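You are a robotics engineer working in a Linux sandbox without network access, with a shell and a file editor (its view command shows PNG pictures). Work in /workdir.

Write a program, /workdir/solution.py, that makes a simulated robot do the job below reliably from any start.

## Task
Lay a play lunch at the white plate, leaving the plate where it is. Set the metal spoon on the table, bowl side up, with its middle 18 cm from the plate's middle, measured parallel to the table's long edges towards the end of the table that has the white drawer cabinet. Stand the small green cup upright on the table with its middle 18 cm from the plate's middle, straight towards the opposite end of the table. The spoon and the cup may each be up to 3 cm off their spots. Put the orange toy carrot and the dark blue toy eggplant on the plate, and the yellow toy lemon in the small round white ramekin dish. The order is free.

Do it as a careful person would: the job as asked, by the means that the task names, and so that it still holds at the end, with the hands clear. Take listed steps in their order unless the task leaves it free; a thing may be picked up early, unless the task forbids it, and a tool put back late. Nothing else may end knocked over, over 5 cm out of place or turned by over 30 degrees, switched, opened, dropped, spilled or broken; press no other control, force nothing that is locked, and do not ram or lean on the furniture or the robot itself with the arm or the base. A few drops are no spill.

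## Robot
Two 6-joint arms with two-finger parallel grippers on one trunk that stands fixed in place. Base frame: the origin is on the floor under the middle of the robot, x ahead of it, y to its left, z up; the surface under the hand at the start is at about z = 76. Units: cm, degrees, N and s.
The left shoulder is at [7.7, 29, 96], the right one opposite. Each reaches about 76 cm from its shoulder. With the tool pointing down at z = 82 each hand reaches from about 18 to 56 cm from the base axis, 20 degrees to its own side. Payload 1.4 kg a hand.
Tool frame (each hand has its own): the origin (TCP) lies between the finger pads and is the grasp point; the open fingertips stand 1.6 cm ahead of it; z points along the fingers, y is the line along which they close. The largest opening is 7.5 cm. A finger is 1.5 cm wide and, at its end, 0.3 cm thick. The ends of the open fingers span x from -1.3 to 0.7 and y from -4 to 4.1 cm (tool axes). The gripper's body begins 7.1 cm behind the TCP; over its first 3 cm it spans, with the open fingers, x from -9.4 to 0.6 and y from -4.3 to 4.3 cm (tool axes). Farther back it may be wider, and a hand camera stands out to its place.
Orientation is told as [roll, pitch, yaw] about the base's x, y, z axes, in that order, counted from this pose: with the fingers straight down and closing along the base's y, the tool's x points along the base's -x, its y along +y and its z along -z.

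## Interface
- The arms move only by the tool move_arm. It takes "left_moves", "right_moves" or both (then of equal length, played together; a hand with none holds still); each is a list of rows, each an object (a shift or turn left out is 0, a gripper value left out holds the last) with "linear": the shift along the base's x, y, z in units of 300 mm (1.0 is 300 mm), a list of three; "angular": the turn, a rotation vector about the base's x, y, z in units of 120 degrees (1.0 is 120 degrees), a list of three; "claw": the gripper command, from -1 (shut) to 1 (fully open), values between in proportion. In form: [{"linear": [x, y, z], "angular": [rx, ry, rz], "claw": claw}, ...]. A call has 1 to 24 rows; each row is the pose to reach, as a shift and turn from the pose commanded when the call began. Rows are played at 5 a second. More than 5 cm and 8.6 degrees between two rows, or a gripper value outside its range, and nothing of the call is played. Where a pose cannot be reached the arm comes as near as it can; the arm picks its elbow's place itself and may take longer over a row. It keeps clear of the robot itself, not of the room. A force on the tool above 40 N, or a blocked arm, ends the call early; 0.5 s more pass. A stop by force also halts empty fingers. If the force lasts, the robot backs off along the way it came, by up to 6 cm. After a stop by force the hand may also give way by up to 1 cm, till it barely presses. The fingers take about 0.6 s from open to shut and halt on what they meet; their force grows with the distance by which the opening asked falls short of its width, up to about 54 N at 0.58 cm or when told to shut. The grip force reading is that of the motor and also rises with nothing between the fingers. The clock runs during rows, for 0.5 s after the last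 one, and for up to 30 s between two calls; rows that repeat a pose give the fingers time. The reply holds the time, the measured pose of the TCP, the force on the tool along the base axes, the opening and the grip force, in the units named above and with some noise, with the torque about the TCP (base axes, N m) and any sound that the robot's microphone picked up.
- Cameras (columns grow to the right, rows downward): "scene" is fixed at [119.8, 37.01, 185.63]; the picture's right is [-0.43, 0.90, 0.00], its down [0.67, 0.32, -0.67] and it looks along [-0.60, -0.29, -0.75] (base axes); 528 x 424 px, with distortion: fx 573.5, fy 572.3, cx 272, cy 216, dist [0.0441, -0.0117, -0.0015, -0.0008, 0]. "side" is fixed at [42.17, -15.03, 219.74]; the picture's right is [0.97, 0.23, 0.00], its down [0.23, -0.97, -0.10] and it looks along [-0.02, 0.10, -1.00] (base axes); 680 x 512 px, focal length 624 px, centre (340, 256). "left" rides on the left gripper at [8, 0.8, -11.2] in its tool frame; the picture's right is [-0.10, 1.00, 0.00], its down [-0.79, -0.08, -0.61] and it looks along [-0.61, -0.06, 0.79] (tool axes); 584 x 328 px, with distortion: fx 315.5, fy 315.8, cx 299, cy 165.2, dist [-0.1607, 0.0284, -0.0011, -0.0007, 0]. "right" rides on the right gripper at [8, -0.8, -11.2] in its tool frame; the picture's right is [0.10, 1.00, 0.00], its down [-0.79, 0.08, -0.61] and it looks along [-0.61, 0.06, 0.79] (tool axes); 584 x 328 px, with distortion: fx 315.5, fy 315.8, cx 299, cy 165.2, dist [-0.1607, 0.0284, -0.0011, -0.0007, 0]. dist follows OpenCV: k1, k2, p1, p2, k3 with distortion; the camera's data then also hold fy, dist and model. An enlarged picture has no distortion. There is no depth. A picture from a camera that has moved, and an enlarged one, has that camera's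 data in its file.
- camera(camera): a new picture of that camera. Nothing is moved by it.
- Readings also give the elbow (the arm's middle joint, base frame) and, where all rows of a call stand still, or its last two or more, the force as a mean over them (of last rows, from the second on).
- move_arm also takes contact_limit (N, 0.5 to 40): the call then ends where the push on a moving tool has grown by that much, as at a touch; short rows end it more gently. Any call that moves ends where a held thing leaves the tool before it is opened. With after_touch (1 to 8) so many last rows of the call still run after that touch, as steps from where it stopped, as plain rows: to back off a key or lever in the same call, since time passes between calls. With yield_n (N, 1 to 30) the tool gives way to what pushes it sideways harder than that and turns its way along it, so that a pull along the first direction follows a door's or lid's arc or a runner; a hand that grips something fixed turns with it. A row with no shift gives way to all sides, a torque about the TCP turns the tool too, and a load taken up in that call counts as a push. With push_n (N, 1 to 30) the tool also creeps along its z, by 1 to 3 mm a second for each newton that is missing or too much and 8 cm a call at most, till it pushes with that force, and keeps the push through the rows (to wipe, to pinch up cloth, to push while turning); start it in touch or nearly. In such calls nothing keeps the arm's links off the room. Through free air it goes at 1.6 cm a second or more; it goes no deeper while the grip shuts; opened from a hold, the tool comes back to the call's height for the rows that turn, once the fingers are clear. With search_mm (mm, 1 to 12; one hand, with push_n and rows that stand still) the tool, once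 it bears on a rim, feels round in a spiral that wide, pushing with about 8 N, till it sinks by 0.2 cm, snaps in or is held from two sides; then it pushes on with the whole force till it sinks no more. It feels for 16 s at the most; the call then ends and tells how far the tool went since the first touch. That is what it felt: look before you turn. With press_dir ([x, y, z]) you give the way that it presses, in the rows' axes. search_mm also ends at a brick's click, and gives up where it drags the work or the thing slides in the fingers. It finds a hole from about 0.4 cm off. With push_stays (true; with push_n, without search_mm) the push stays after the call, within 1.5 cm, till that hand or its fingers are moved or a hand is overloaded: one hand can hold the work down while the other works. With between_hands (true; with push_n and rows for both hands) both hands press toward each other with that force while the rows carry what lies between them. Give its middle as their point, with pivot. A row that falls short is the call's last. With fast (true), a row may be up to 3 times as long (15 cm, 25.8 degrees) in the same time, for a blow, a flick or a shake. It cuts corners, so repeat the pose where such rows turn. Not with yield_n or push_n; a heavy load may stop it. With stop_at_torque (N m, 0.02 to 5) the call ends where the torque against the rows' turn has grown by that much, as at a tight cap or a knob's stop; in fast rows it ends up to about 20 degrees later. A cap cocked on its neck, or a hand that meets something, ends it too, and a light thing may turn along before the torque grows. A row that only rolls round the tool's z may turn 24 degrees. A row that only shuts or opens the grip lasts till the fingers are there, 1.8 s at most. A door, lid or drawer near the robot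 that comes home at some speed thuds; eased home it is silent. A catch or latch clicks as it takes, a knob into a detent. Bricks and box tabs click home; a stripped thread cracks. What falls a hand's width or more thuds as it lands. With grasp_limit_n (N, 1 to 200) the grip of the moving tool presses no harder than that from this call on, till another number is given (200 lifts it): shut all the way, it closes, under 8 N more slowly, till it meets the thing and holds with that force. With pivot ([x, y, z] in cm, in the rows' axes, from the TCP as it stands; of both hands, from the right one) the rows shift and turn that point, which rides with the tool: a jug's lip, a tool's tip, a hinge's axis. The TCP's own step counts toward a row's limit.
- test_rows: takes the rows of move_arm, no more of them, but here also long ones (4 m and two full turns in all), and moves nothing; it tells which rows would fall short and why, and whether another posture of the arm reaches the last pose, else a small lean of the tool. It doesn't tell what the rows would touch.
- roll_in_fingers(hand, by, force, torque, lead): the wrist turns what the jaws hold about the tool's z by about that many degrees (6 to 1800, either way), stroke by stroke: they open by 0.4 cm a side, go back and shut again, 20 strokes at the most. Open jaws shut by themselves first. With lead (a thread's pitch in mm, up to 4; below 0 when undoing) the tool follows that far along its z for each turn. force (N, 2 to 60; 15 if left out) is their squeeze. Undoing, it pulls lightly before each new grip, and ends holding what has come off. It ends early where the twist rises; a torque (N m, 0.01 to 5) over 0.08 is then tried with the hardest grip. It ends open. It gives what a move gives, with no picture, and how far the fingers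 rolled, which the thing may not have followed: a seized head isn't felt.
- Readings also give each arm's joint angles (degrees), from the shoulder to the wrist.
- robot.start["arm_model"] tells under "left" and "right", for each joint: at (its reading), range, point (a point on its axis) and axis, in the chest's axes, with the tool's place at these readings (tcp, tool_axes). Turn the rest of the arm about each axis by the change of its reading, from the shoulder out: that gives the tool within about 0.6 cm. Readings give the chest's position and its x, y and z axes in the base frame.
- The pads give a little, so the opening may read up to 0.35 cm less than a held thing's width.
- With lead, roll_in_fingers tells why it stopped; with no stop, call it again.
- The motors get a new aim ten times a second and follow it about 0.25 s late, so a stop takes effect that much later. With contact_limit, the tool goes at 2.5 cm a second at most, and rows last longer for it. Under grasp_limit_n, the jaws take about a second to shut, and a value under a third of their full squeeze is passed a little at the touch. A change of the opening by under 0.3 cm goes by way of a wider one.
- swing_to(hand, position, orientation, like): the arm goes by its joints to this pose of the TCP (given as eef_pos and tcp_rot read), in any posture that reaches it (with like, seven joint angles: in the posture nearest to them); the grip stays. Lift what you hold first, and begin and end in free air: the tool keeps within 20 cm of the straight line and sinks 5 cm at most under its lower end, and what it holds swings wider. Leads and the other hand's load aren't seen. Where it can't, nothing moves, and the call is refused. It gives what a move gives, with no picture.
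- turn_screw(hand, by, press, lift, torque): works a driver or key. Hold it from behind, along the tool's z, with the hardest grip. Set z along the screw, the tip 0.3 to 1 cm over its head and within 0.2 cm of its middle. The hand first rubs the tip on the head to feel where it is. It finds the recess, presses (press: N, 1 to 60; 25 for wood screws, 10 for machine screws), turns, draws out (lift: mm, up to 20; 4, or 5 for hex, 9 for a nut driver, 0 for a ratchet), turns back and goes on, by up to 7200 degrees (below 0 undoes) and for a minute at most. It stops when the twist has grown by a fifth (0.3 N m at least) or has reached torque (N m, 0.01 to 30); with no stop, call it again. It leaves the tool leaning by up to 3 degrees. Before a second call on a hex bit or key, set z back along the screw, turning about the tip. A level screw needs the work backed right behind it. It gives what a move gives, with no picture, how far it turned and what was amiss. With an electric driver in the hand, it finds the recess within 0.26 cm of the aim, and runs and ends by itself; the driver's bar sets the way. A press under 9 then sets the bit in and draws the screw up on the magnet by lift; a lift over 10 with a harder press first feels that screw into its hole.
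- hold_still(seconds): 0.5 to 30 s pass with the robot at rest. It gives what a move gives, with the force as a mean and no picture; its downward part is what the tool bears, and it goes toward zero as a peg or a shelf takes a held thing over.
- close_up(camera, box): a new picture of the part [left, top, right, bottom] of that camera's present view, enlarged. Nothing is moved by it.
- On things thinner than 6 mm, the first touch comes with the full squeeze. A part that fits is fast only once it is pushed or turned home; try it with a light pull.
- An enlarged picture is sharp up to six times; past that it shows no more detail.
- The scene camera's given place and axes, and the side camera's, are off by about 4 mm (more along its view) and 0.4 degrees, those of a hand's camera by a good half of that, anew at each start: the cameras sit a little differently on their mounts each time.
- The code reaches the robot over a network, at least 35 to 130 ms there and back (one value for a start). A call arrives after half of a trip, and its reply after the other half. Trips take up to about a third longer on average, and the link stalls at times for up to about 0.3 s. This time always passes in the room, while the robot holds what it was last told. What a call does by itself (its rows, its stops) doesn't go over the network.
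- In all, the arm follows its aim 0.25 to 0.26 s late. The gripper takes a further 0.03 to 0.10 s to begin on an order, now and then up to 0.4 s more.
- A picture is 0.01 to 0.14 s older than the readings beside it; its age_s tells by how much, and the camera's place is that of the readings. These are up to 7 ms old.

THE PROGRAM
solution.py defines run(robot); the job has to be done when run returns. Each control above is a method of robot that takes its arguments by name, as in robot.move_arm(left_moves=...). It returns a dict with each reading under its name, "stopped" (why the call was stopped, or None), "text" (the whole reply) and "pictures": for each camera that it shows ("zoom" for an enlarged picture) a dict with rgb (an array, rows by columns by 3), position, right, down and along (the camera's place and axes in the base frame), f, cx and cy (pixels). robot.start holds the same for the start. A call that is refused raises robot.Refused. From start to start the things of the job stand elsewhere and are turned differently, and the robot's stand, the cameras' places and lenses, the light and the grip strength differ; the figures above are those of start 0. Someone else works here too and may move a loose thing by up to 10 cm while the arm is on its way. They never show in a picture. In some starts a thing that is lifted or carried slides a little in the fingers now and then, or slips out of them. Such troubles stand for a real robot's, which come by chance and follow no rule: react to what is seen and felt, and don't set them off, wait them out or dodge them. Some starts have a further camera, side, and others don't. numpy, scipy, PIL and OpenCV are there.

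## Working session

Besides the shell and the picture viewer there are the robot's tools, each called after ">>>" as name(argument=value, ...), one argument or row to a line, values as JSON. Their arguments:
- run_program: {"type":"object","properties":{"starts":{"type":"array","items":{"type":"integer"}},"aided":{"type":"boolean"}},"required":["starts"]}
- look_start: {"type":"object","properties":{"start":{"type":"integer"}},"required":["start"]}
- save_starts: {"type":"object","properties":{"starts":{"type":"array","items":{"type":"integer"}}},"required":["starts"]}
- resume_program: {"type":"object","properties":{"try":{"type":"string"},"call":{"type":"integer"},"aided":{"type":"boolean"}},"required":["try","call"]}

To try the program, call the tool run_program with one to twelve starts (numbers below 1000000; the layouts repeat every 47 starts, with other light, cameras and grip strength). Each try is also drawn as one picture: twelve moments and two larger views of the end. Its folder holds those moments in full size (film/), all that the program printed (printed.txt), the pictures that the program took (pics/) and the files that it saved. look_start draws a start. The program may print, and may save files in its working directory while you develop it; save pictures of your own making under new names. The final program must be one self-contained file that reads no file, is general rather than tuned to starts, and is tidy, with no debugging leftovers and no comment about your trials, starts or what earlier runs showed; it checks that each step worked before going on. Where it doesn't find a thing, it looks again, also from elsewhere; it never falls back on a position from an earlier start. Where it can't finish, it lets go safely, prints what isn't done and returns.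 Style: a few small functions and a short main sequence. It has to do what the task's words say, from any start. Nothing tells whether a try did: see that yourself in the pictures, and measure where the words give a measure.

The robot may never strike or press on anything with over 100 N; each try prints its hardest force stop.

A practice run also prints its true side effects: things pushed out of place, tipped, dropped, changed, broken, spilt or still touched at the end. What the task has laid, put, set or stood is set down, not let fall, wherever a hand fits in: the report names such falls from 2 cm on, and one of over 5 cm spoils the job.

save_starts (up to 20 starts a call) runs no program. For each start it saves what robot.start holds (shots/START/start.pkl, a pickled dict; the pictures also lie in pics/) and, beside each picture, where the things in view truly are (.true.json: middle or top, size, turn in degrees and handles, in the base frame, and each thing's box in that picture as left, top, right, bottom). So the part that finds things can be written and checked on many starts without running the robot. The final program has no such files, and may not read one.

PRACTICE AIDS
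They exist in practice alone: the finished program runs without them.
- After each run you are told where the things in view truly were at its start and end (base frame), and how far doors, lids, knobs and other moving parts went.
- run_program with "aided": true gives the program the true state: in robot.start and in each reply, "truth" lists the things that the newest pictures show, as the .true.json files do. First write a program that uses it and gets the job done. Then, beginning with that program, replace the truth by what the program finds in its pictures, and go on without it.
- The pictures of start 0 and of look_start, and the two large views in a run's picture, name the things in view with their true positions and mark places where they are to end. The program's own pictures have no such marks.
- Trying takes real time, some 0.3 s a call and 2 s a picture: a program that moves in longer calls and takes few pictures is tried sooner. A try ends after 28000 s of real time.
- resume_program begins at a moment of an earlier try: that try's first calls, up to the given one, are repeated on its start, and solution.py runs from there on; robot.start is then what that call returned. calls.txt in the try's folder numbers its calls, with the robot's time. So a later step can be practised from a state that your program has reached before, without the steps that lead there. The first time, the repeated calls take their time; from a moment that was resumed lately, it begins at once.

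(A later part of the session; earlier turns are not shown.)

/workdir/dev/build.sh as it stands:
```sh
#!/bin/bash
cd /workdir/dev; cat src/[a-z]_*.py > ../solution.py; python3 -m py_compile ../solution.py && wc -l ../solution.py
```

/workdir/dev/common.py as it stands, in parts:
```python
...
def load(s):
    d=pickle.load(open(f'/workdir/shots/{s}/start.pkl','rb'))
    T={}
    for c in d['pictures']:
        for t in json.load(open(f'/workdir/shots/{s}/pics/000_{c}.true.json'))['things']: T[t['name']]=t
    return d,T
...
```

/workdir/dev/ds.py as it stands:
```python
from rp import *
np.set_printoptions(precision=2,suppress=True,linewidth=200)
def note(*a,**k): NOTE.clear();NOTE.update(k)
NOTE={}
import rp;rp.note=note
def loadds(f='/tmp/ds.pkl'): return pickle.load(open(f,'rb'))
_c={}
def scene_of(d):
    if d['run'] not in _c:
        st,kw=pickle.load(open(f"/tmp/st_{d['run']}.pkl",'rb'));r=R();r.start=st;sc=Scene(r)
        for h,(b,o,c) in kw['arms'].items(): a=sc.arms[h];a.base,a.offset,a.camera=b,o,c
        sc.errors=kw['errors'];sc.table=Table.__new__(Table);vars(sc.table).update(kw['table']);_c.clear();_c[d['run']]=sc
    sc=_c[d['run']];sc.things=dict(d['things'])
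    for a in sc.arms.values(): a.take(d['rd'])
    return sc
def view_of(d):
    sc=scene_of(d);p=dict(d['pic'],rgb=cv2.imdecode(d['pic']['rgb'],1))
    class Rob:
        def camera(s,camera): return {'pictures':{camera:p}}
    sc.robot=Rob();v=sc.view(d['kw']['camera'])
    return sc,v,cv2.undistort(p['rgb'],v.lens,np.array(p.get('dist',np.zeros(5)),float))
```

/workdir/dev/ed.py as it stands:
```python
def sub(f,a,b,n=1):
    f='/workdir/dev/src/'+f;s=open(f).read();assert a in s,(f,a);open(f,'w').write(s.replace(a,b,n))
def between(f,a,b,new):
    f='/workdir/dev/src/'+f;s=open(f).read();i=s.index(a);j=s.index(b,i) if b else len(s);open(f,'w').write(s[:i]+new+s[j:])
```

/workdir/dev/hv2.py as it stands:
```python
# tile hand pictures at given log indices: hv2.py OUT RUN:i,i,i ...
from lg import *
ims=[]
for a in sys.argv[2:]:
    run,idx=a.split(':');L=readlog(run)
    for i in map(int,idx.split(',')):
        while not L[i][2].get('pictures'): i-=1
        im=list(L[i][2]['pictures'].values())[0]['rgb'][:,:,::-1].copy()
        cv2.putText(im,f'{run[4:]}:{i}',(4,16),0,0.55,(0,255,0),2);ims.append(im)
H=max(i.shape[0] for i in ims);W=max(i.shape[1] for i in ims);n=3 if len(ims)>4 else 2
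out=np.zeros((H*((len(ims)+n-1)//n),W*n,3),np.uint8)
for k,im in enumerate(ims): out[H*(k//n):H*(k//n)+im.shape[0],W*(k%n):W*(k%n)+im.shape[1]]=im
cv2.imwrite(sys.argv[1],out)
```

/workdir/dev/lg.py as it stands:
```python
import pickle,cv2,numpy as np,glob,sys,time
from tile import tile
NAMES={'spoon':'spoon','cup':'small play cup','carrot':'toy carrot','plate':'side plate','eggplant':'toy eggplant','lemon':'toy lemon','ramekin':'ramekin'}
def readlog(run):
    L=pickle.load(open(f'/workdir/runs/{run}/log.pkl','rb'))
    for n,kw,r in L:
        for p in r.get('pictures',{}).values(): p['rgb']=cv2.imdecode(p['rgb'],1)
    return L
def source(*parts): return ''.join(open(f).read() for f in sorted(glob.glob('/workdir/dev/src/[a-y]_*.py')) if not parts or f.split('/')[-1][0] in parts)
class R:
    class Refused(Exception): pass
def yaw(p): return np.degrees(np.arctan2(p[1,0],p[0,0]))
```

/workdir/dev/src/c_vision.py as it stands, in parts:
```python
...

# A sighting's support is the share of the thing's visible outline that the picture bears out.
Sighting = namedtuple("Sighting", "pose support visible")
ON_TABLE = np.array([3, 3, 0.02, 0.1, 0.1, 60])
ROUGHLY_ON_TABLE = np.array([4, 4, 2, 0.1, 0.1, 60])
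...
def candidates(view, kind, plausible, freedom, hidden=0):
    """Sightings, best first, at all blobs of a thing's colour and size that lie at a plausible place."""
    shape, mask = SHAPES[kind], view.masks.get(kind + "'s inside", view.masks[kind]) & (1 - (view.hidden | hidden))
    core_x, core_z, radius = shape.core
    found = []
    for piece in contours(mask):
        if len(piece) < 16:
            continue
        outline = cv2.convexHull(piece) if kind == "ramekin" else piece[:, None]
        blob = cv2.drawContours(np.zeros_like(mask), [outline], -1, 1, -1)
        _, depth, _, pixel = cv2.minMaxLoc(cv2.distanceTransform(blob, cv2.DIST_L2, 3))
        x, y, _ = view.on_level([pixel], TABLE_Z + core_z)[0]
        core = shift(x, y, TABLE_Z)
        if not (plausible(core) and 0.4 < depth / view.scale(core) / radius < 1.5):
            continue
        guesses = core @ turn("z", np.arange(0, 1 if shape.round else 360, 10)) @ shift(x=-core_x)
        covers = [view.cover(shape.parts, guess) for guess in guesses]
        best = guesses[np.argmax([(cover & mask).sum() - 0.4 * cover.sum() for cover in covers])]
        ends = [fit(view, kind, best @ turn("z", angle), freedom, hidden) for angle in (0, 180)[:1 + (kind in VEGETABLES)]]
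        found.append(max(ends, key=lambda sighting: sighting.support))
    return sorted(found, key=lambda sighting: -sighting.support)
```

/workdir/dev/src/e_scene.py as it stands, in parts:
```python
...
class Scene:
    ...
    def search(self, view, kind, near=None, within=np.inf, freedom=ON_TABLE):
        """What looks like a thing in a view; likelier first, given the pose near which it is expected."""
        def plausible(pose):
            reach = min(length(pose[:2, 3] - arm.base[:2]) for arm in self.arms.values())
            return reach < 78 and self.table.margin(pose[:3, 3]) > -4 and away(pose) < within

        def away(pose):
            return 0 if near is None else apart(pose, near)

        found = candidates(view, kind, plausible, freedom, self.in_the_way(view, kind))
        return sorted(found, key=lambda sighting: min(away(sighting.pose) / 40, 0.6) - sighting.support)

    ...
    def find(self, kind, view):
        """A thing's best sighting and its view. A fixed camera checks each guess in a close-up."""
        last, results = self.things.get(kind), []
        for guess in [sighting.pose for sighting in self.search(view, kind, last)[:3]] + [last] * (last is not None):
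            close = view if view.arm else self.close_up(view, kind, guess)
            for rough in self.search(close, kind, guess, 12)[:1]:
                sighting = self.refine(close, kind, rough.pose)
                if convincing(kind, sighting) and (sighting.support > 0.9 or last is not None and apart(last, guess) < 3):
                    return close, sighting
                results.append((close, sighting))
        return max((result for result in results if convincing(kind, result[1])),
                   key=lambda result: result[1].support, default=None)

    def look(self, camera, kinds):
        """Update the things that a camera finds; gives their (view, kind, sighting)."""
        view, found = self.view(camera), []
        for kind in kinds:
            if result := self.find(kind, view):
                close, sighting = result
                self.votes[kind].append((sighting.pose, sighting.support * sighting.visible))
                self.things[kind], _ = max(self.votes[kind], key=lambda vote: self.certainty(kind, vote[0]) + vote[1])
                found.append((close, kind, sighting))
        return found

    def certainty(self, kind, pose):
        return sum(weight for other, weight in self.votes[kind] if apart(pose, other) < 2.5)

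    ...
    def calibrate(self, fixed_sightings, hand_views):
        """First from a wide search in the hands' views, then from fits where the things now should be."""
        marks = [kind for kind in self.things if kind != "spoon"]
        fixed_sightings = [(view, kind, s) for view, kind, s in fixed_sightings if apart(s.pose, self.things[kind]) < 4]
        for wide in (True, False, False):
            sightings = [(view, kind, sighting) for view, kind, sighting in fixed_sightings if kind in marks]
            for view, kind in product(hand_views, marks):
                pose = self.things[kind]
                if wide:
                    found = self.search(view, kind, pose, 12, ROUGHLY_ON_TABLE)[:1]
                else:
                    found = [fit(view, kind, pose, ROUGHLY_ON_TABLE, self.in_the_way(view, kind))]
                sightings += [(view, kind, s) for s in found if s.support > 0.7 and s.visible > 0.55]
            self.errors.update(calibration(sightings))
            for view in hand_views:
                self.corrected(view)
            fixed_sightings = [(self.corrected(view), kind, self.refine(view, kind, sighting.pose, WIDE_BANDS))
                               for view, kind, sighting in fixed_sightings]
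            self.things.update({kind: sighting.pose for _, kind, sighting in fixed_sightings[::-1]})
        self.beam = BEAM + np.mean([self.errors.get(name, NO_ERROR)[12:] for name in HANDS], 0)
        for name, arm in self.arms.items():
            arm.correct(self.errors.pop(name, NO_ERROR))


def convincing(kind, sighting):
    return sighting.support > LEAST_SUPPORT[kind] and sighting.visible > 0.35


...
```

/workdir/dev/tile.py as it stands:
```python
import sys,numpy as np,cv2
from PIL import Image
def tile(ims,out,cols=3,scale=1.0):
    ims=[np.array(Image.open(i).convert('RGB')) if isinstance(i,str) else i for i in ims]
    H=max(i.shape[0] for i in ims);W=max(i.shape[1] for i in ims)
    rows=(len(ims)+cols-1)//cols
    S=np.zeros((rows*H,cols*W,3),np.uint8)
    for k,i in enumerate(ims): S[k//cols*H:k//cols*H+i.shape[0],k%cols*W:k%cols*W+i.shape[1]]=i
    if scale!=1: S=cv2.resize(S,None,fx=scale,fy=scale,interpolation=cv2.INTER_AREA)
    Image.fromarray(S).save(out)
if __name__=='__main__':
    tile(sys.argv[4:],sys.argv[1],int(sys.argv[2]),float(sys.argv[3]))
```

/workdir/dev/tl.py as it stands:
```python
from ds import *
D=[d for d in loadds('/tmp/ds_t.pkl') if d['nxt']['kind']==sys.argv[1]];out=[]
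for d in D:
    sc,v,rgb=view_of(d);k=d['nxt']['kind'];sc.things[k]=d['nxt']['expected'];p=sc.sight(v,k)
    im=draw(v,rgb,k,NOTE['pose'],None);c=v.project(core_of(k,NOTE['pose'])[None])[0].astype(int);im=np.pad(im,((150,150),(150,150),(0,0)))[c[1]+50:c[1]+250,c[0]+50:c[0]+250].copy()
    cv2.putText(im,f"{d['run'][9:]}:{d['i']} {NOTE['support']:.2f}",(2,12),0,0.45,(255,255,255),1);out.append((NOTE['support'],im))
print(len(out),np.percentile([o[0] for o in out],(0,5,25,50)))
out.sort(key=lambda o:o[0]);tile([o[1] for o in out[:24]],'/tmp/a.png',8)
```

View /tmp/a.png

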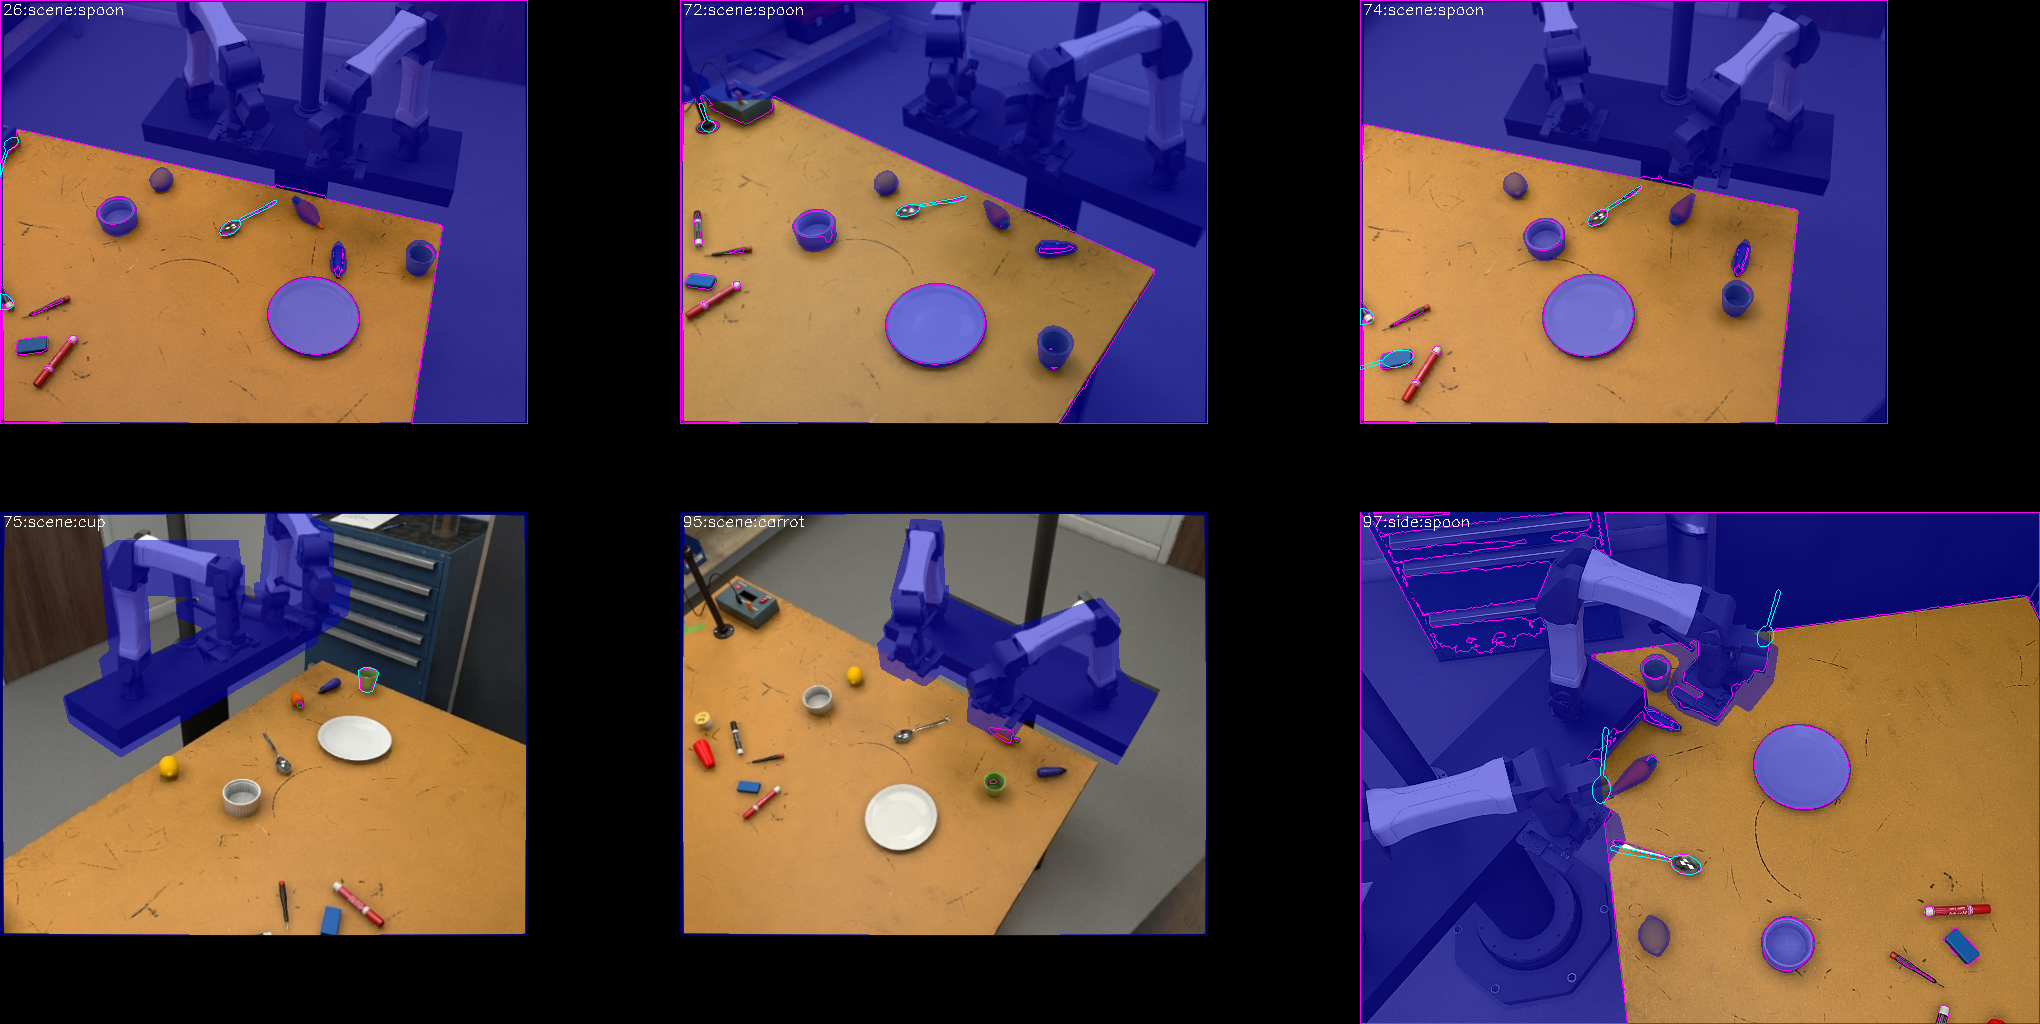

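```bash
cd /workdir/dev; python3 - <<'E'
from ed import *
between('c_vision.py',"# A sighting's support is","ON_TABLE = np.array([3, 3",'''class Sighting(namedtuple("Sighting", "pose support visible")):
    """visible: the share of a thing's outline that is in view; support: how much of that the picture bears out."""

    @property
    def clarity(self):
        return self.support * self.visible


''')
sub('c_vision.py','''    """Sightings, best first, at all blobs''','''    """Sightings at all blobs''')
sub('c_vision.py','''    return sorted(found, key=lambda sighting: -sighting.support)''','''    return found''')
sub('e_scene.py','0.6) - sighting.support)','0.6) - sighting.clarity)')
between('e_scene.py','''                if convincing(kind, sighting) and (''','''    def look(''','''                if convincing(kind, sighting):
                    results.append((self.certainty(kind, sighting.pose) + sighting.clarity, close, sighting))
            if results and results[-1][0] > 0.9:
                break
        return max(results, key=lambda result: result[0])[1:] if results else None

''')
sub('e_scene.py','sighting.support * sighting.visible))','sighting.clarity))')
sub('e_scene.py','self.things[kind]) < 4]','self.things[kind]) < 7]')
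E
./build.sh; for k in lemon carrot eggplant cup spoon ramekin; do python3 tl.py $k; done
```

```text
1225 ../solution.py
74 [0.95 1.   1.   1.  ]
78 [0.7  0.76 0.91 0.93]
86 [0.63 0.81 0.97 1.  ]
78 [0.88 0.91 0.99 1.  ]
78 [0.   0.63 1.   1.  ]
24 [0.6  0.76 0.77 0.78]
```

```bash
cd /workdir/dev; python3 tl.py spoon; cp /tmp/a.png /tmp/b.png; python3 tl.py carrot;  python3 -c "
from PIL import Image
a=Image.open('/tmp/a.png').crop((0,0,1600,200));b=Image.open('/tmp/b.png').crop((0,0,1600,400));o=Image.new('RGB',(1600,600));o.paste(b,(0,0));o.paste(a,(0,400));o.save('/tmp/a.png')"
```

```text
78 [0.   0.63 1.   1.  ]
78 [0.7  0.76 0.91 0.93]
```

View /tmp/a.png

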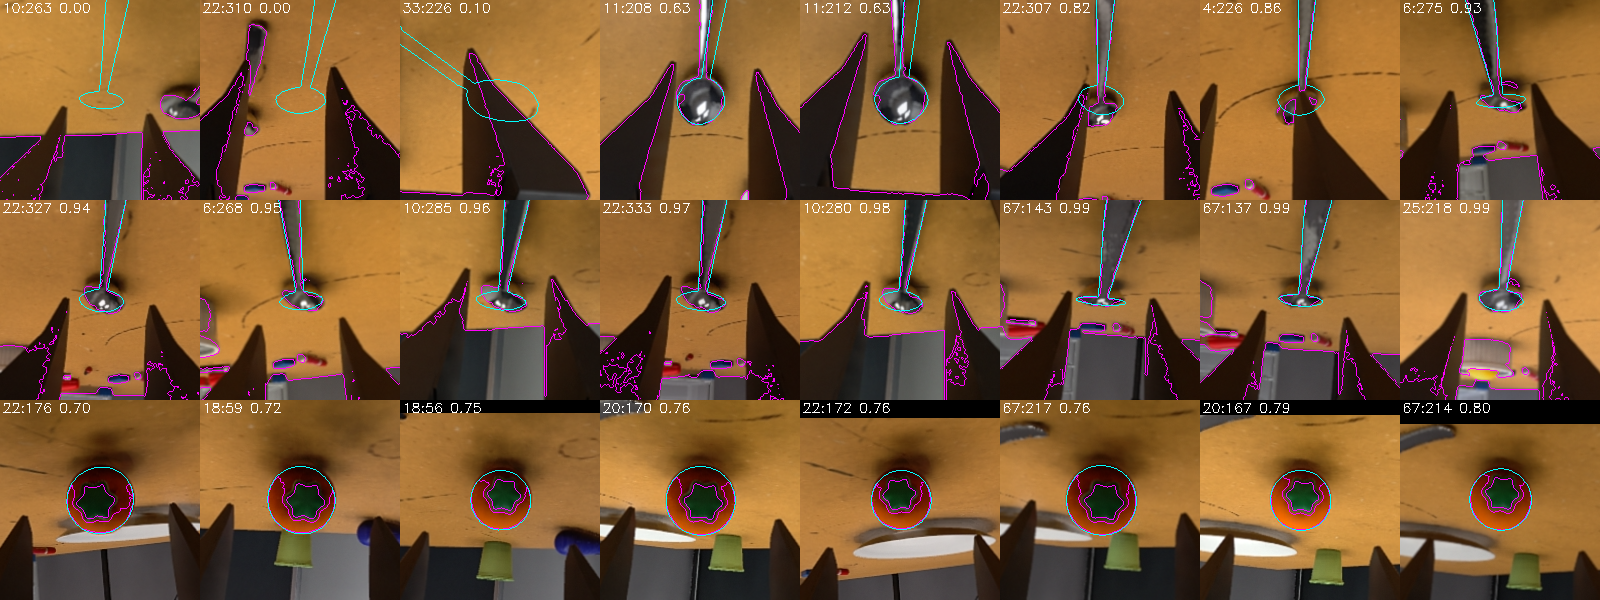

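>>> run_program(
  starts=[58,246,340,72,75,97,94,47,95,144,152,74],
  aided=true,
)

```text
start 58: the program ran to its end; ended at 312 s after 252 calls; force stops 0; side effects: none; picture: runs/017_start58/film.png
truly, at the start (base frame, cm): spoon middle [29.0, -34.1, 76.9], turned -75.0 degrees; work table top [42.4, -77.8, 76.0], turned -135.0 degrees; small play cup middle [45.4, 1.3, 79.0], turned -41.0 degrees; toy carrot middle [32.8, -11.8, 78.0], turned -133.0 degrees; side plate middle [49.9, -51.5, 77.0], turned -135.0 degrees; toy eggplant middle [41.9, -13.8, 77.6], turned 23.0 degrees; toy lemon middle [-1.6, -53.8, 78.5], turned -141.0 degrees; ramekin middle [2.6, -65.5, 78.3], turned -172.0 degrees
truly, at the end (base frame, cm): spoon middle [37.5, -63.8, 76.9], turned -40.0 degrees; work table top [42.4, -77.8, 76.0], turned -135.0 degrees; small play cup middle [62.4, -37.9, 79.0], turned -91.0 degrees; toy carrot middle [49.9, -47.9, 78.6], turned -180.0 degrees; side plate middle [49.9, -51.5, 77.0], turned -135.0 degrees; toy eggplant middle [48.5, -53.7, 78.2], turned -31.0 degrees; toy lemon middle [2.8, -65.9, 79.4], turned -91.0 degrees; ramekin middle [2.6, -65.6, 78.3], turned -172.0 degrees; small screwdriver middle [23.6, -87.6, 76.7], turned -88.0 degrees
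The lunch is laid.
real 736 cpu 68 calls 319

start 246: the program ran to its end; ended at 298 s after 246 calls; force stops 0; side effects: ramekin was pushed out of place; ramekin was dropped, not set down; picture: runs/017_start246/film.png
truly, at the start (base frame, cm): spoon middle [29.0, -34.1, 76.9], turned -75.0 degrees; work table top [42.4, -77.8, 76.0], turned -135.0 degrees; small play cup middle [45.4, 1.3, 79.0], turned -41.0 degrees; toy carrot middle [32.8, -11.8, 78.0], turned -133.0 degrees; side plate middle [49.9, -51.5, 77.0], turned -135.0 degrees; toy eggplant middle [41.9, -13.8, 77.6], turned 23.0 degrees; toy lemon middle [-1.6, -53.8, 78.5], turned -141.0 degrees; ramekin middle [2.6, -65.5, 78.3], turned -172.0 degrees
truly, at the end (base frame, cm): spoon middle [38.0, -63.9, 76.9], turned -40.0 degrees; work table top [42.4, -77.8, 76.0], turned -135.0 degrees; small play cup middle [62.5, -37.9, 79.0], turned -93.0 degrees; toy carrot middle [46.8, -50.0, 78.6], turned 101.0 degrees; side plate middle [49.9, -51.4, 77.0], turned -135.0 degrees; toy eggplant middle [52.9, -49.1, 78.2], turned -59.0 degrees; toy lemon middle [24.0, -50.8, 79.4], turned 25.0 degrees; ramekin middle [24.7, -51.6, 78.3], turned -138.0 degrees; small screwdriver middle [23.6, -87.6, 76.7], turned -88.0 degrees
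The lunch is laid.
real 736 cpu 63 calls 314

start 340: the program ran to its end; ended at 280 s after 250 calls; force stops 0; side effects: none; picture: runs/017_start340/film.png
truly, at the start (base frame, cm): spoon middle [29.0, -34.1, 76.9], turned -75.0 degrees; work table top [42.4, -77.8, 76.0], turned -135.0 degrees; small play cup middle [45.4, 1.3, 79.0], turned -41.0 degrees; toy carrot middle [32.8, -11.8, 78.0], turned -133.0 degrees; side plate middle [49.9, -51.5, 77.0], turned -135.0 degrees; toy eggplant middle [41.9, -13.8, 77.6], turned 23.0 degrees; toy lemon middle [-1.6, -53.8, 78.5], turned -141.0 degrees; ramekin middle [2.6, -65.5, 78.3], turned -172.0 degrees
truly, at the end (base frame, cm): spoon middle [37.8, -63.8, 76.9], turned -40.0 degrees; work table top [42.4, -77.8, 76.0], turned -135.0 degrees; small play cup middle [63.0, -38.3, 79.0], turned -95.0 degrees; toy carrot middle [47.1, -50.3, 78.6], turned 103.0 degrees; side plate middle [49.9, -51.5, 77.0], turned -135.0 degrees; toy eggplant middle [53.1, -49.9, 78.2], turned -72.0 degrees; toy lemon middle [2.3, -65.5, 79.3], turned -101.0 degrees; ramekin middle [2.4, -65.3, 78.3], turned -171.0 degrees; small screwdriver middle [23.6, -87.6, 76.7], turned -88.0 degrees
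Setback: the right arm stopped early (stopped in row 9 (right hand): the held thing left the tool; the commanded pose is now the measured one)
The lunch is laid.
real 697 cpu 63 calls 311

start 72: the program ran to its end; ended at 262 s after 214 calls; force stops 0; side effects: none; picture: runs/017_start72/film.png
truly, at the start (base frame, cm): spoon middle [37.2, -16.8, 76.9], turned -30.0 degrees; work table top [85.0, -25.0, 76.0], turned -90.0 degrees; small play cup middle [59.5, 30.5, 79.0], turned -155.0 degrees; toy carrot middle [31.6, -0.6, 78.0], turned 55.0 degrees; side plate middle [66.8, 7.3, 77.0], turned -90.0 degrees; toy eggplant middle [33.0, 17.0, 77.6], turned -47.0 degrees; toy lemon middle [38.7, -30.6, 78.5], turned 179.0 degrees; ramekin middle [62.3, -32.5, 78.3], turned 30.0 degrees
truly, at the end (base frame, cm): spoon middle [66.4, -10.7, 76.9], turned 9.0 degrees; work table top [85.0, -25.0, 76.0], turned -90.0 degrees; small play cup middle [67.0, 25.0, 79.0], turned -150.0 degrees; toy carrot middle [63.5, 4.2, 78.6], turned 158.0 degrees; side plate middle [66.7, 7.1, 77.0], turned -89.0 degrees; toy eggplant middle [66.1, 10.4, 78.2], turned -19.0 degrees; toy lemon middle [61.9, -32.6, 79.4], turned 170.0 degrees; ramekin middle [62.3, -32.5, 78.3], turned 30.0 degrees; recorder power switch middle [32.9, -87.9, 82.4], turned to -11.0 degrees (shut -11.0, open 11.0)
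truly, parts that move: recorder power switch turns from -11 (shut) to 11 (open) degrees: -11 at the start, -11 to -11 on the way, -11 at the end
The lunch is laid.
real 648 cpu 63 calls 264

start 75: the program ran to its end; ended at 262 s after 208 calls; force stops 0; side effects: none; picture: runs/017_start75/film.png
truly, at the start (base frame, cm): spoon middle [45.4, -15.0, 76.9], turned -30.0 degrees; work table top [85.0, -30.0, 76.0], turned -90.0 degrees; small play cup middle [45.8, 27.9, 79.0], turned -128.0 degrees; toy carrot middle [34.1, 7.5, 78.0], turned -39.0 degrees; side plate middle [58.4, 3.0, 77.0], turned -90.0 degrees; toy eggplant middle [37.4, 19.6, 77.6], turned 82.0 degrees; toy lemon middle [30.4, -39.0, 78.5], turned -36.0 degrees; ramekin middle [52.2, -34.9, 78.3], turned -63.0 degrees
truly, at the end (base frame, cm): spoon middle [58.1, -14.6, 76.9], turned 1.0 degrees; work table top [85.0, -30.0, 76.0], turned -90.0 degrees; small play cup middle [58.3, 21.0, 79.0], turned -141.0 degrees; toy carrot middle [56.4, 0.4, 78.6], turned -39.0 degrees; side plate middle [58.4, 3.0, 77.0], turned -90.0 degrees; toy eggplant middle [59.4, 5.9, 78.2], turned 160.0 degrees; toy lemon middle [52.2, -35.0, 79.3], turned -20.0 degrees; ramekin middle [52.2, -34.9, 78.3], turned -63.0 degrees
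The lunch is laid.
real 650 cpu 58 calls 257

start 97: the program ran to its end; ended at 247 s after 211 calls; force stops 0; side effects: none; picture: runs/017_start97/film.png
truly, at the start (base frame, cm): spoon middle [38.0, 17.3, 76.9], turned 15.0 degrees; work table top [81.3, 46.0, 76.0], turned -45.0 degrees; small play cup middle [12.4, 51.2, 79.0], turned 172.0 degrees; toy carrot middle [23.5, 28.7, 78.0], turned 73.0 degrees; side plate middle [51.3, 50.8, 77.0], turned -45.0 degrees; toy eggplant middle [20.2, 43.1, 77.6], turned -169.0 degrees; toy lemon middle [47.7, 3.8, 78.5], turned 140.0 degrees; ramekin middle [68.9, 16.6, 78.3], turned -59.0 degrees
truly, at the end (base frame, cm): spoon middle [63.9, 37.6, 76.9], turned 30.0 degrees; work table top [81.3, 46.0, 76.0], turned -45.0 degrees; small play cup middle [38.7, 63.3, 79.0], turned 151.0 degrees; toy carrot middle [48.1, 51.2, 78.6], turned 111.0 degrees; side plate middle [51.3, 50.8, 77.0], turned -45.0 degrees; toy eggplant middle [54.3, 50.9, 78.2], turned 100.0 degrees; toy lemon middle [68.9, 16.6, 79.3], turned 179.0 degrees; ramekin middle [68.9, 16.6, 78.3], turned -59.0 degrees
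The lunch is laid.
real 658 cpu 50 calls 260

start 94: the program ran to its end; ended at 246 s after 194 calls; force stops 0; side effects: none; picture: runs/017_start94/film.png
truly, at the start (base frame, cm): spoon middle [27.5, -14.7, 76.9], turned -30.0 degrees; work table top [80.0, -25.0, 76.0], turned -90.0 degrees; small play cup middle [38.2, 32.8, 79.0], turned 3.0 degrees; toy carrot middle [30.0, 13.8, 78.0], turned -17.0 degrees; side plate middle [50.9, 11.9, 77.0], turned -90.0 degrees; toy eggplant middle [27.1, 26.2, 77.6], turned 48.0 degrees; toy lemon middle [39.6, -35.5, 78.5], turned -78.0 degrees; ramekin middle [57.1, -35.5, 78.3], turned 142.0 degrees
truly, at the end (base frame, cm): spoon middle [50.4, -6.0, 76.9], turned -10.0 degrees; work table top [80.0, -25.0, 76.0], turned -90.0 degrees; small play cup middle [50.7, 29.6, 79.0], turned -6.0 degrees; toy carrot middle [51.5, 15.0, 78.6], turned 20.0 degrees; side plate middle [50.9, 11.9, 77.0], turned -90.0 degrees; toy eggplant middle [53.4, 10.0, 78.2], turned -131.0 degrees; toy lemon middle [57.4, -35.6, 79.3], turned -9.0 degrees; ramekin middle [57.1, -35.5, 78.3], turned 142.0 degrees; recorder power switch middle [27.9, -87.9, 82.4], turned to -11.0 degrees (shut -11.0, open 11.0); memory stick middle [33.9, -87.9, 83.9], turned -90.0 degrees
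truly, parts that move: recorder power switch turns from -11 (shut) to 11 (open) degrees: -11 at the start, -11 to -11 on the way, -11 at the end
The lunch is laid.
real 599 cpu 60 calls 243

start 47: the program ran to its end; ended at 250 s after 207 calls; force stops 0; side effects: none; picture: runs/017_start47/film.png
truly, at the start (base frame, cm): spoon middle [27.5, -14.7, 76.9], turned -30.0 degrees; work table top [80.0, -25.0, 76.0], turned -90.0 degrees; small play cup middle [38.2, 32.8, 79.0], turned 3.0 degrees; toy carrot middle [30.0, 13.8, 78.0], turned -17.0 degrees; side plate middle [50.9, 11.9, 77.0], turned -90.0 degrees; toy eggplant middle [27.1, 26.2, 77.6], turned 48.0 degrees; toy lemon middle [39.6, -35.5, 78.5], turned -78.0 degrees; ramekin middle [57.1, -35.5, 78.3], turned 142.0 degrees
truly, at the end (base frame, cm): spoon middle [50.1, -6.0, 76.9], turned -11.0 degrees; work table top [80.0, -25.0, 76.0], turned -90.0 degrees; small play cup middle [51.4, 29.7, 79.0], turned 3.0 degrees; toy carrot middle [47.3, 11.4, 78.6], turned -111.0 degrees; side plate middle [50.9, 11.9, 77.0], turned -90.0 degrees; toy eggplant middle [53.9, 10.6, 78.2], turned 69.0 degrees; toy lemon middle [57.4, -35.4, 79.3], turned 11.0 degrees; ramekin middle [57.1, -35.5, 78.3], turned 142.0 degrees; recorder power switch middle [27.9, -87.9, 82.4], turned to -11.0 degrees (shut -11.0, open 11.0)
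truly, parts that move: recorder power switch turns from -11 (shut) to 11 (open) degrees: -11 at the start, -11 to -11 on the way, -11 at the end
The lunch is laid.
real 616 cpu 59 calls 256

start 95: the program ran to its end; ended at 321 s after 263 calls; force stops 0; side effects: none; picture: runs/017_start95/film.png
truly, at the start (base frame, cm): spoon middle [38.7, -12.5, 76.9], turned -30.0 degrees; work table top [80.0, -25.0, 76.0], turned -90.0 degrees; small play cup middle [44.8, 17.0, 79.0], turned -137.0 degrees; toy carrot middle [27.3, 9.6, 78.0], turned 89.0 degrees; side plate middle [66.5, 0.1, 77.0], turned -90.0 degrees; toy eggplant middle [30.6, 28.1, 77.6], turned -48.0 degrees; toy lemon middle [34.7, -42.2, 78.5], turned -148.0 degrees; ramekin middle [49.0, -45.2, 78.3], turned -69.0 degrees
truly, at the end (base frame, cm): spoon middle [66.0, -18.1, 76.9], turned 10.0 degrees; work table top [80.0, -25.0, 76.0], turned -90.0 degrees; small play cup middle [66.4, 18.1, 79.0], turned -127.0 degrees; toy carrot middle [64.5, 2.4, 78.6], turned 41.0 degrees; side plate middle [66.5, 0.1, 77.0], turned -90.0 degrees; toy eggplant middle [66.6, -3.6, 78.2], turned -148.0 degrees; toy lemon middle [49.0, -45.3, 79.3], turned 180.0 degrees; ramekin middle [49.0, -45.2, 78.3], turned -68.0 degrees; recorder power switch middle [27.9, -87.9, 82.4], turned to -11.0 degrees (shut -11.0, open 11.0); memory stick middle [33.9, -87.9, 83.9], turned -90.0 degrees
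truly, parts that move: recorder power switch turns from -11 (shut) to 11 (open) degrees: -11 at the start, -11 to -11 on the way, -11 at the end
The lunch is laid.
real 783 cpu 75 calls 322

start 144: the program ran to its end; ended at 238 s after 195 calls; force stops 0; side effects: none; picture: runs/017_start144/film.png
truly, at the start (base frame, cm): spoon middle [38.0, 17.3, 76.9], turned 15.0 degrees; work table top [81.3, 46.0, 76.0], turned -45.0 degrees; small play cup middle [12.4, 51.2, 79.0], turned 172.0 degrees; toy carrot middle [23.5, 28.7, 78.0], turned 73.0 degrees; side plate middle [51.3, 50.8, 77.0], turned -45.0 degrees; toy eggplant middle [20.2, 43.1, 77.6], turned -169.0 degrees; toy lemon middle [47.7, 3.8, 78.5], turned 140.0 degrees; ramekin middle [68.9, 16.6, 78.3], turned -59.0 degrees
truly, at the end (base frame, cm): spoon middle [63.8, 37.5, 76.9], turned 32.0 degrees; work table top [81.3, 46.0, 76.0], turned -45.0 degrees; small play cup middle [38.6, 63.0, 79.0], turned 148.0 degrees; toy carrot middle [49.5, 47.0, 78.6], turned -60.0 degrees; side plate middle [51.1, 50.6, 77.0], turned -47.0 degrees; toy eggplant middle [52.9, 52.3, 78.2], turned -47.0 degrees; toy lemon middle [68.9, 16.6, 79.3], turned 180.0 degrees; ramekin middle [68.9, 16.6, 78.3], turned -60.0 degrees
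The lunch is laid.
real 634 cpu 51 calls 244

start 152: the program ran to its end; ended at 297 s after 245 calls; force stops 0; side effects: ramekin was pushed out of place; toy lemon was dropped, not set down; ramekin was dropped, not set down; picture: runs/017_start152/film.png
truly, at the start (base frame, cm): spoon middle [29.0, -34.1, 76.9], turned -75.0 degrees; work table top [42.4, -77.8, 76.0], turned -135.0 degrees; small play cup middle [45.4, 1.3, 79.0], turned -41.0 degrees; toy carrot middle [32.8, -11.8, 78.0], turned -133.0 degrees; side plate middle [49.9, -51.5, 77.0], turned -135.0 degrees; toy eggplant middle [41.9, -13.8, 77.6], turned 23.0 degrees; toy lemon middle [-1.6, -53.8, 78.5], turned -141.0 degrees; ramekin middle [2.6, -65.5, 78.3], turned -172.0 degrees
truly, at the end (base frame, cm): spoon middle [37.9, -63.6, 76.9], turned -42.0 degrees; work table top [42.4, -77.8, 76.0], turned -135.0 degrees; small play cup middle [62.7, -38.0, 79.0], turned -90.0 degrees; toy carrot middle [46.9, -51.0, 78.6], turned 121.0 degrees; side plate middle [49.9, -51.5, 77.0], turned -135.0 degrees; toy eggplant middle [52.3, -48.2, 78.2], turned -41.0 degrees; toy lemon middle [35.0, -22.5, 79.4], turned 22.0 degrees; ramekin middle [34.7, -22.9, 78.3], turned -76.0 degrees; small screwdriver middle [23.6, -87.6, 76.7], turned -88.0 degrees
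The lunch is laid.
real 753 cpu 62 calls 310

start 74: the program ran to its end; ended at 277 s after 228 calls; force stops 0; side effects: none; picture: runs/017_start74/film.png
truly, at the start (base frame, cm): spoon middle [30.4, -8.2, 76.9], turned -30.0 degrees; work table top [80.0, -25.0, 76.0], turned -90.0 degrees; small play cup middle [52.0, 25.9, 79.0], turned -161.0 degrees; toy carrot middle [28.3, 9.0, 78.0], turned -13.0 degrees; side plate middle [62.8, -5.5, 77.0], turned -90.0 degrees; toy eggplant middle [39.6, 25.6, 77.6], turned 176.0 degrees; toy lemon middle [32.1, -35.0, 78.5], turned 36.0 degrees; ramekin middle [46.4, -21.6, 78.3], turned 176.0 degrees
truly, at the end (base frame, cm): spoon middle [61.6, -23.6, 76.9], turned 0.0 degrees; work table top [80.0, -25.0, 76.0], turned -90.0 degrees; small play cup middle [63.1, 13.0, 79.0], turned -172.0 degrees; toy carrot middle [59.3, -8.6, 78.6], turned -100.0 degrees; side plate middle [62.8, -5.5, 77.0], turned -90.0 degrees; toy eggplant middle [62.8, -1.5, 78.2], turned 161.0 degrees; toy lemon middle [46.5, -21.7, 79.3], turned 19.0 degrees; ramekin middle [46.4, -21.6, 78.3], turned 176.0 degrees; recorder power switch middle [27.9, -87.9, 82.4], turned to -11.0 degrees (shut -11.0, open 11.0)
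truly, parts that move: recorder power switch turns from -11 (shut) to 11 (open) degrees: -11 at the start, -11 to -11 on the way, -11 at the end
The lunch is laid.
real 712 cpu 71 calls 278
```

```bash
cd /workdir/dev; python3 ev.py $(ls ../runs | grep ^017); for s in 246 152 340 58; do python3 sh.py 017_start$s | grep -A9 "PLAN lemon" | cut -c1-200 | grep -v -e lifted -e reach -e carried; done; ls ../runs/017_start246/film
```

```text
start144 spoon 0.4 cup 0.4 car 3.9 egg 2.5 lem 0.0 plate 0.3 ram 0.0 falls ['lem0.6'] weak ['egg0.59', 'ram0.69']  
start152 spoon 1.0 cup 0.8 car 3.0 egg 4.1 lem 0.5 plate 0.0 ram 53.3 falls [] weak ['spo0.62']  [(166, 'scene', ['lemon', 'ramekin']), (169, 'left', ['lemon', 'ramekin']), (172, 'left', ['lemon', 'ramekin'])]
start246 spoon 0.9 cup 0.8 car 3.4 egg 3.8 lem 1.1 plate 0.1 ram 26.1 falls [] weak []  [(171, 'scene', ['lemon', 'ramekin']), (174, 'left', ['lemon', 'ramekin']), (177, 'left', ['lemon', 'ramekin'])]
start340 spoon 0.8 cup 0.6 car 3.0 egg 3.6 lem 0.2 plate 0.0 ram 0.3 falls [] weak [] [(253, 'SLIP')] 
start47 spoon 0.8 cup 0.5 car 3.6 egg 3.3 lem 0.3 plate 0.0 ram 0.0 falls ['egg1.0'] weak []  
start58 spoon 0.5 cup 0.9 car 3.6 egg 2.6 lem 0.4 plate 0.0 ram 0.1 falls [] weak ['spo0.63']  [(56, 'scene', ['spoon']), (59, 'left', ['spoon']), (62, 'left', ['spoon'])]
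start72 spoon 0.4 cup 0.3 car 4.3 egg 3.4 lem 0.4 plate 0.2 ram 0.0 falls [] weak []  [(52, 'scene', ['cup']), (55, 'left', [])]
start74 spoon 1.2 cup 0.6 car 4.7 egg 4.0 lem 0.1 plate 0.0 ram 0.0 falls ['car1.2'] weak []  [(52, 'scene', ['cup']), (55, 'left', [])]
start75 spoon 0.5 cup 0.1 car 3.3 egg 3.1 lem 0.1 plate 0.0 ram 0.0 falls [] weak []  
start94 spoon 0.5 cup 0.4 car 3.2 egg 3.1 lem 0.3 plate 0.0 ram 0.0 falls ['lem0.7'] weak []  
start95 spoon 0.5 cup 0.1 car 3.0 egg 3.7 lem 0.1 plate 0.0 ram 0.0 falls [] weak []  [(53, 'scene', ['cup']), (56, 'left', [])]
start97 spoon 0.5 cup 0.3 car 3.2 egg 3.0 lem 0.0 plate 0.0 ram 0.0 falls ['lem0.8'] weak ['egg0.63']  
135 149.2 PLAN lemon right tilt 10 
138 158.3    target lemon at [ -2.84 -54.08  76.38] d [-0.55 -0.03  0.38] rot [0. 0. 0.] sup 1.00 vis 1.00 w  true [-1.6, -53.8, 78.5]
141 159.9    target lemon at [ -2.85 -54.03  76.5 ] d [-0.56  0.02  0.49] rot [0. 0. 0.] sup 1.00 vis 1.00 w  true [-1.6, -53.8, 78.5]
146 165.2    grip w 5.01 tool [ -2.62 -53.82  79.24] short 0.18
154 169.9    target ramekin at [  1.15 -65.99  76.46] d [-0.65 -0.26  0.46] rot [-0.  0.  3.] sup 1.00 vis 0.64 w  true [2.6, -65.5, 78.3]
158 176.0    put [  1.19 -66.25  77.32] short 0.18 true [2.8, -65.8, 79.6]
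171 181.8 look scene missing ['lemon', 'ramekin']
131 139.1 PLAN lemon right tilt 10 
134 146.9    target lemon at [ -3.03 -53.64  76.34] d [-1.1  -0.22  0.34] rot [ 0.  0. -3.] sup 1.00 vis 1.00 w  true [-1.6, -53.8, 78.5]
137 148.5    target lemon at [ -3.09 -53.56  76.41] d [-1.16 -0.15  0.41] rot [ 0.  0. -3.] sup 1.00 vis 1.00 w  true [-1.6, -53.8, 78.5]
142 153.5    grip w 5.01 tool [ -2.79 -53.24  79.19] short 0.28
150 158.0    target ramekin at [  1.07 -65.65  76.32] d [-0.99 -0.55  0.32] rot [-0.  0.  1.] sup 1.00 vis 0.62 w  true [2.6, -65.5, 78.3]
154 164.2    put [  1.12 -65.65  77.07] short 0.13 true [2.6, -65.7, 79.4]
166 175.0 look scene missing ['lemon', 'ramekin']
131 131.5 PLAN lemon right tilt 20 
134 139.4    target lemon at [ -2.72 -53.48  76.35] d [-0.77  0.34  0.35] rot [-0.  0.  3.] sup 1.00 vis 1.00 w  true [-1.6, -53.8, 78.5]
141 144.7    target lemon at [ -2.59 -53.35  76.38] d [-0.64  0.47  0.38] rot [-0.  0.  2.] sup 1.00 vis 1.00 w  true [-1.6, -53.8, 78.5]
147 150.7    grip w 5.03 tool [ -2.35 -53.09  79.03] short 0.23
155 154.9    target ramekin at [  1.13 -65.27  76.5 ] d [-1.04  0.12  0.5 ] rot [-0.  0.  2.] sup 1.00 vis 0.66 w  true [2.6, -65.5, 78.3]
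160 157.1    target ramekin at [  1.07 -65.32  76.55] d [0.02 0.3  0.4 ] rot [-0.  0.  0.] sup 1.00 vis 0.68 w  true [2.6, -65.5, 78.3]
180 190.8 PLAN lemon right tilt 10 
183 194.7    target lemon at [ -2.81 -53.24  76.33] d [-0.58  0.18  0.33] rot [ 0.  0. -3.] sup 1.00 vis 1.00 w  true [-1.6, -53.8, 78.5]
187 197.4    target lemon at [ -2.76 -53.13  76.38] d [-0.52  0.28  0.38] rot [ 0.  0. -3.] sup 1.00 vis 1.00 w  true [-1.6, -53.8, 78.5]
192 202.5    grip w 4.99 tool [ -2.53 -52.8   79.03] short 0.33
200 207.1    target ramekin at [  1.12 -65.13  76.32] d [-0.7  -0.02  0.32] rot [-0.  0.  3.] sup 1.00 vis 0.64 w  true [2.6, -65.5, 78.3]
204 213.1    put [  1.21 -65.22  77.06] short 0.16 true [2.7, -65.8, 79.4]
218 218.9 look scene missing ['spoon']
00_0s.png
01_15s.png
02_33s.png
03_73s.png
04_96s.png
05_116s.png
06_132s.png
07_158s.png
08_192s.png
09_230s.png
10_259s.png
11_298s.png
```

```bash
cd /workdir/dev; python3 - <<'E'
from lg import *
for run,a,b in(('017_start246',152,164),('017_start152',148,158),('017_start340',153,170),('017_start340',200,208)):
    L=pickle.load(open(f'/workdir/runs/{run}/log.pkl','rb'));print(run)
    for i in range(a,b):
        n,kw,r=L[i]
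        if n=='move_arm':
            T={x['name']:x for x in r.get('truth',[])}
            print(i,r['time_s'],len(kw['right_moves']),'claw->%.2f'%((kw['right_moves'][-1]['claw']+1)*3.75),r['right_eef_pos'],r['right_tcp_rot'],'w',r['right_grip_width'],'f',r['right_finger_force'],r['right_ft_force'],'ram',T.get('ramekin',{}).get('centre'),T.get('toy lemon',{}).get('centre'),[l for l in r['text'].split('\n') if 'sound' in l.lower()])
        elif n=='note': print(i,kw['tag'],kw.get('text',''))
E
python3 hv2.py /tmp/b.png 017_start246:153,157,158,159,160,161
```

```text
017_start246
152 carried 
154 target 
155 171.6 2 claw->0.00 [0.12, -67.5, 84.52] [-1.0, -14.4, -87.9] w 5.01 f 33.6 [1.7, 4.3, -1.1] ram [2.6, -65.5, 78.3] [2.8, -65.9, 83.5] []
156 175.0 14 claw->0.00 [0.09, -67.53, 80.66] [-1.0, -14.5, -87.8] w 5.01 f 33.4 [-0.2, -0.4, 3.6] ram [2.6, -65.5, 78.3] [2.8, -65.8, 79.7] []
157 176.0 2 claw->0.00 [0.09, -67.57, 80.61] [-0.8, -14.7, -87.5] w 5.01 f 33.0 [0.0, 0.2, 4.0] ram [2.6, -65.5, 78.3] [2.8, -65.8, 79.6] []
158 put 
159 177.0 2 claw->5.81 [0.06, -67.6, 80.65] [-1.0, -14.7, -87.5] w 5.46 f 0.0 [-0.6, 0.2, 4.5] ram [2.6, -65.6, 78.4] [2.8, -65.9, 79.4] []
160 178.8 5 claw->5.81 [0.1, -67.28, 85.89] [-1.0, -13.4, -87.3] w 5.46 f 0.0 [0.1, -4.0, -4.4] ram [2.6, -65.3, 83.6] [2.8, -65.7, 84.6] []
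161 181.8 11 claw->5.81 [23.35, -50.59, 100.71] [-0.2, -13.7, -47.9] w 5.48 f 0.0 [1.0, -2.3, -1.9] ram [24.0, -49.4, 98.8] [24.4, -49.5, 99.8] []
017_start152
148 carried 
150 target 
151 159.5 2 claw->0.00 [-0.0, -67.6, 84.64] [-0.8, -14.1, -87.9] w 5.01 f 33.4 [2.4, 7.3, 0.5] ram [2.6, -65.5, 78.3] [2.7, -65.8, 83.5] []
152 160.6 2 claw->0.00 [0.04, -67.68, 84.67] [-1.0, -14.3, -87.8] w 5.01 f 33.5 [-0.1, -2.4, 0.5] ram [2.6, -65.5, 78.3] [2.6, -65.9, 83.5] []
153 164.2 15 claw->0.00 [0.01, -67.51, 80.5] [-0.9, -14.1, -87.8] w 5.01 f 33.9 [0.8, 0.1, 1.7] ram [2.6, -65.5, 78.3] [2.6, -65.7, 79.4] []
154 put 
155 170.0 2 claw->5.81 [-0.04, -67.54, 80.5] [-1.0, -14.2, -87.8] w 5.39 f 0.0 [0.0, 0.1, 3.2] ram [2.6, -65.6, 78.3] [2.7, -65.8, 79.4] []
156 171.6 5 claw->5.81 [-0.04, -67.32, 85.78] [-0.7, -13.0, -87.9] w 5.39 f 0.1 [1.6, -1.2, -4.0] ram [2.6, -65.3, 83.5] [2.7, -65.6, 84.6] []
157 175.0 13 claw->5.81 [23.16, -50.57, 101.02] [-0.1, -14.0, -48.3] w 5.4 f 0.0 [-1.2, -0.8, -2.3] ram [23.9, -49.3, 99.2] [24.1, -49.4, 100.2] []
017_start340
153 carried 
155 target 
156 157.1 5 claw->0.00 [-0.31, -67.27, 85.0] [-1.9, -24.1, -77.7] w 5.03 f 33.0 [1.3, 2.5, -0.8] ram [2.6, -65.5, 78.3] [2.5, -65.8, 83.8] []
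158 carried 
160 target 
161 158.9 4 claw->0.00 [-0.33, -67.31, 85.02] [-0.1, -24.2, -98.2] w 5.03 f 32.5 [-0.1, 0.0, 0.1] ram [2.6, -65.5, 78.3] [2.1, -65.8, 83.8] []
163 carried 
165 target 
166 160.2 2 claw->0.00 [-0.15, -67.36, 84.81] [0.0, -24.3, -98.6] w 5.03 f 32.6 [-1.1, 0.0, 1.7] ram [2.6, -65.5, 78.3] [2.2, -65.9, 83.6] []
167 161.2 2 claw->0.00 [-0.21, -67.4, 84.64] [-0.4, -24.6, -98.1] w 5.03 f 32.4 [0.3, -0.2, 1.1] ram [2.6, -65.5, 78.3] [2.2, -65.9, 83.4] []
168 164.3 13 claw->0.00 [-0.13, -67.23, 80.57] [-0.2, -24.2, -98.3] w 5.03 f 32.0 [-1.3, -0.1, 1.7] ram [2.6, -65.5, 78.3] [2.3, -65.7, 79.3] []
169 put 
017_start340
200 grip 
201 191.2 3 claw->0.00 [44.86, 2.0, 83.26] [-1.5, -34.3, 46.9] w 5.9 f 32.0 [2.0, 1.3, -4.0] ram [2.4, -65.3, 78.3] [2.3, -65.5, 79.3] []
203 lifted 
204 196.0 18 claw->0.00 [62.3, -38.74, 82.5] [-0.7, -34.3, -7.7] w 5.9 f 32.3 [3.5, 0.1, 0.2] ram [2.4, -65.3, 78.3] [2.3, -65.5, 79.3] []
206 carried 
```

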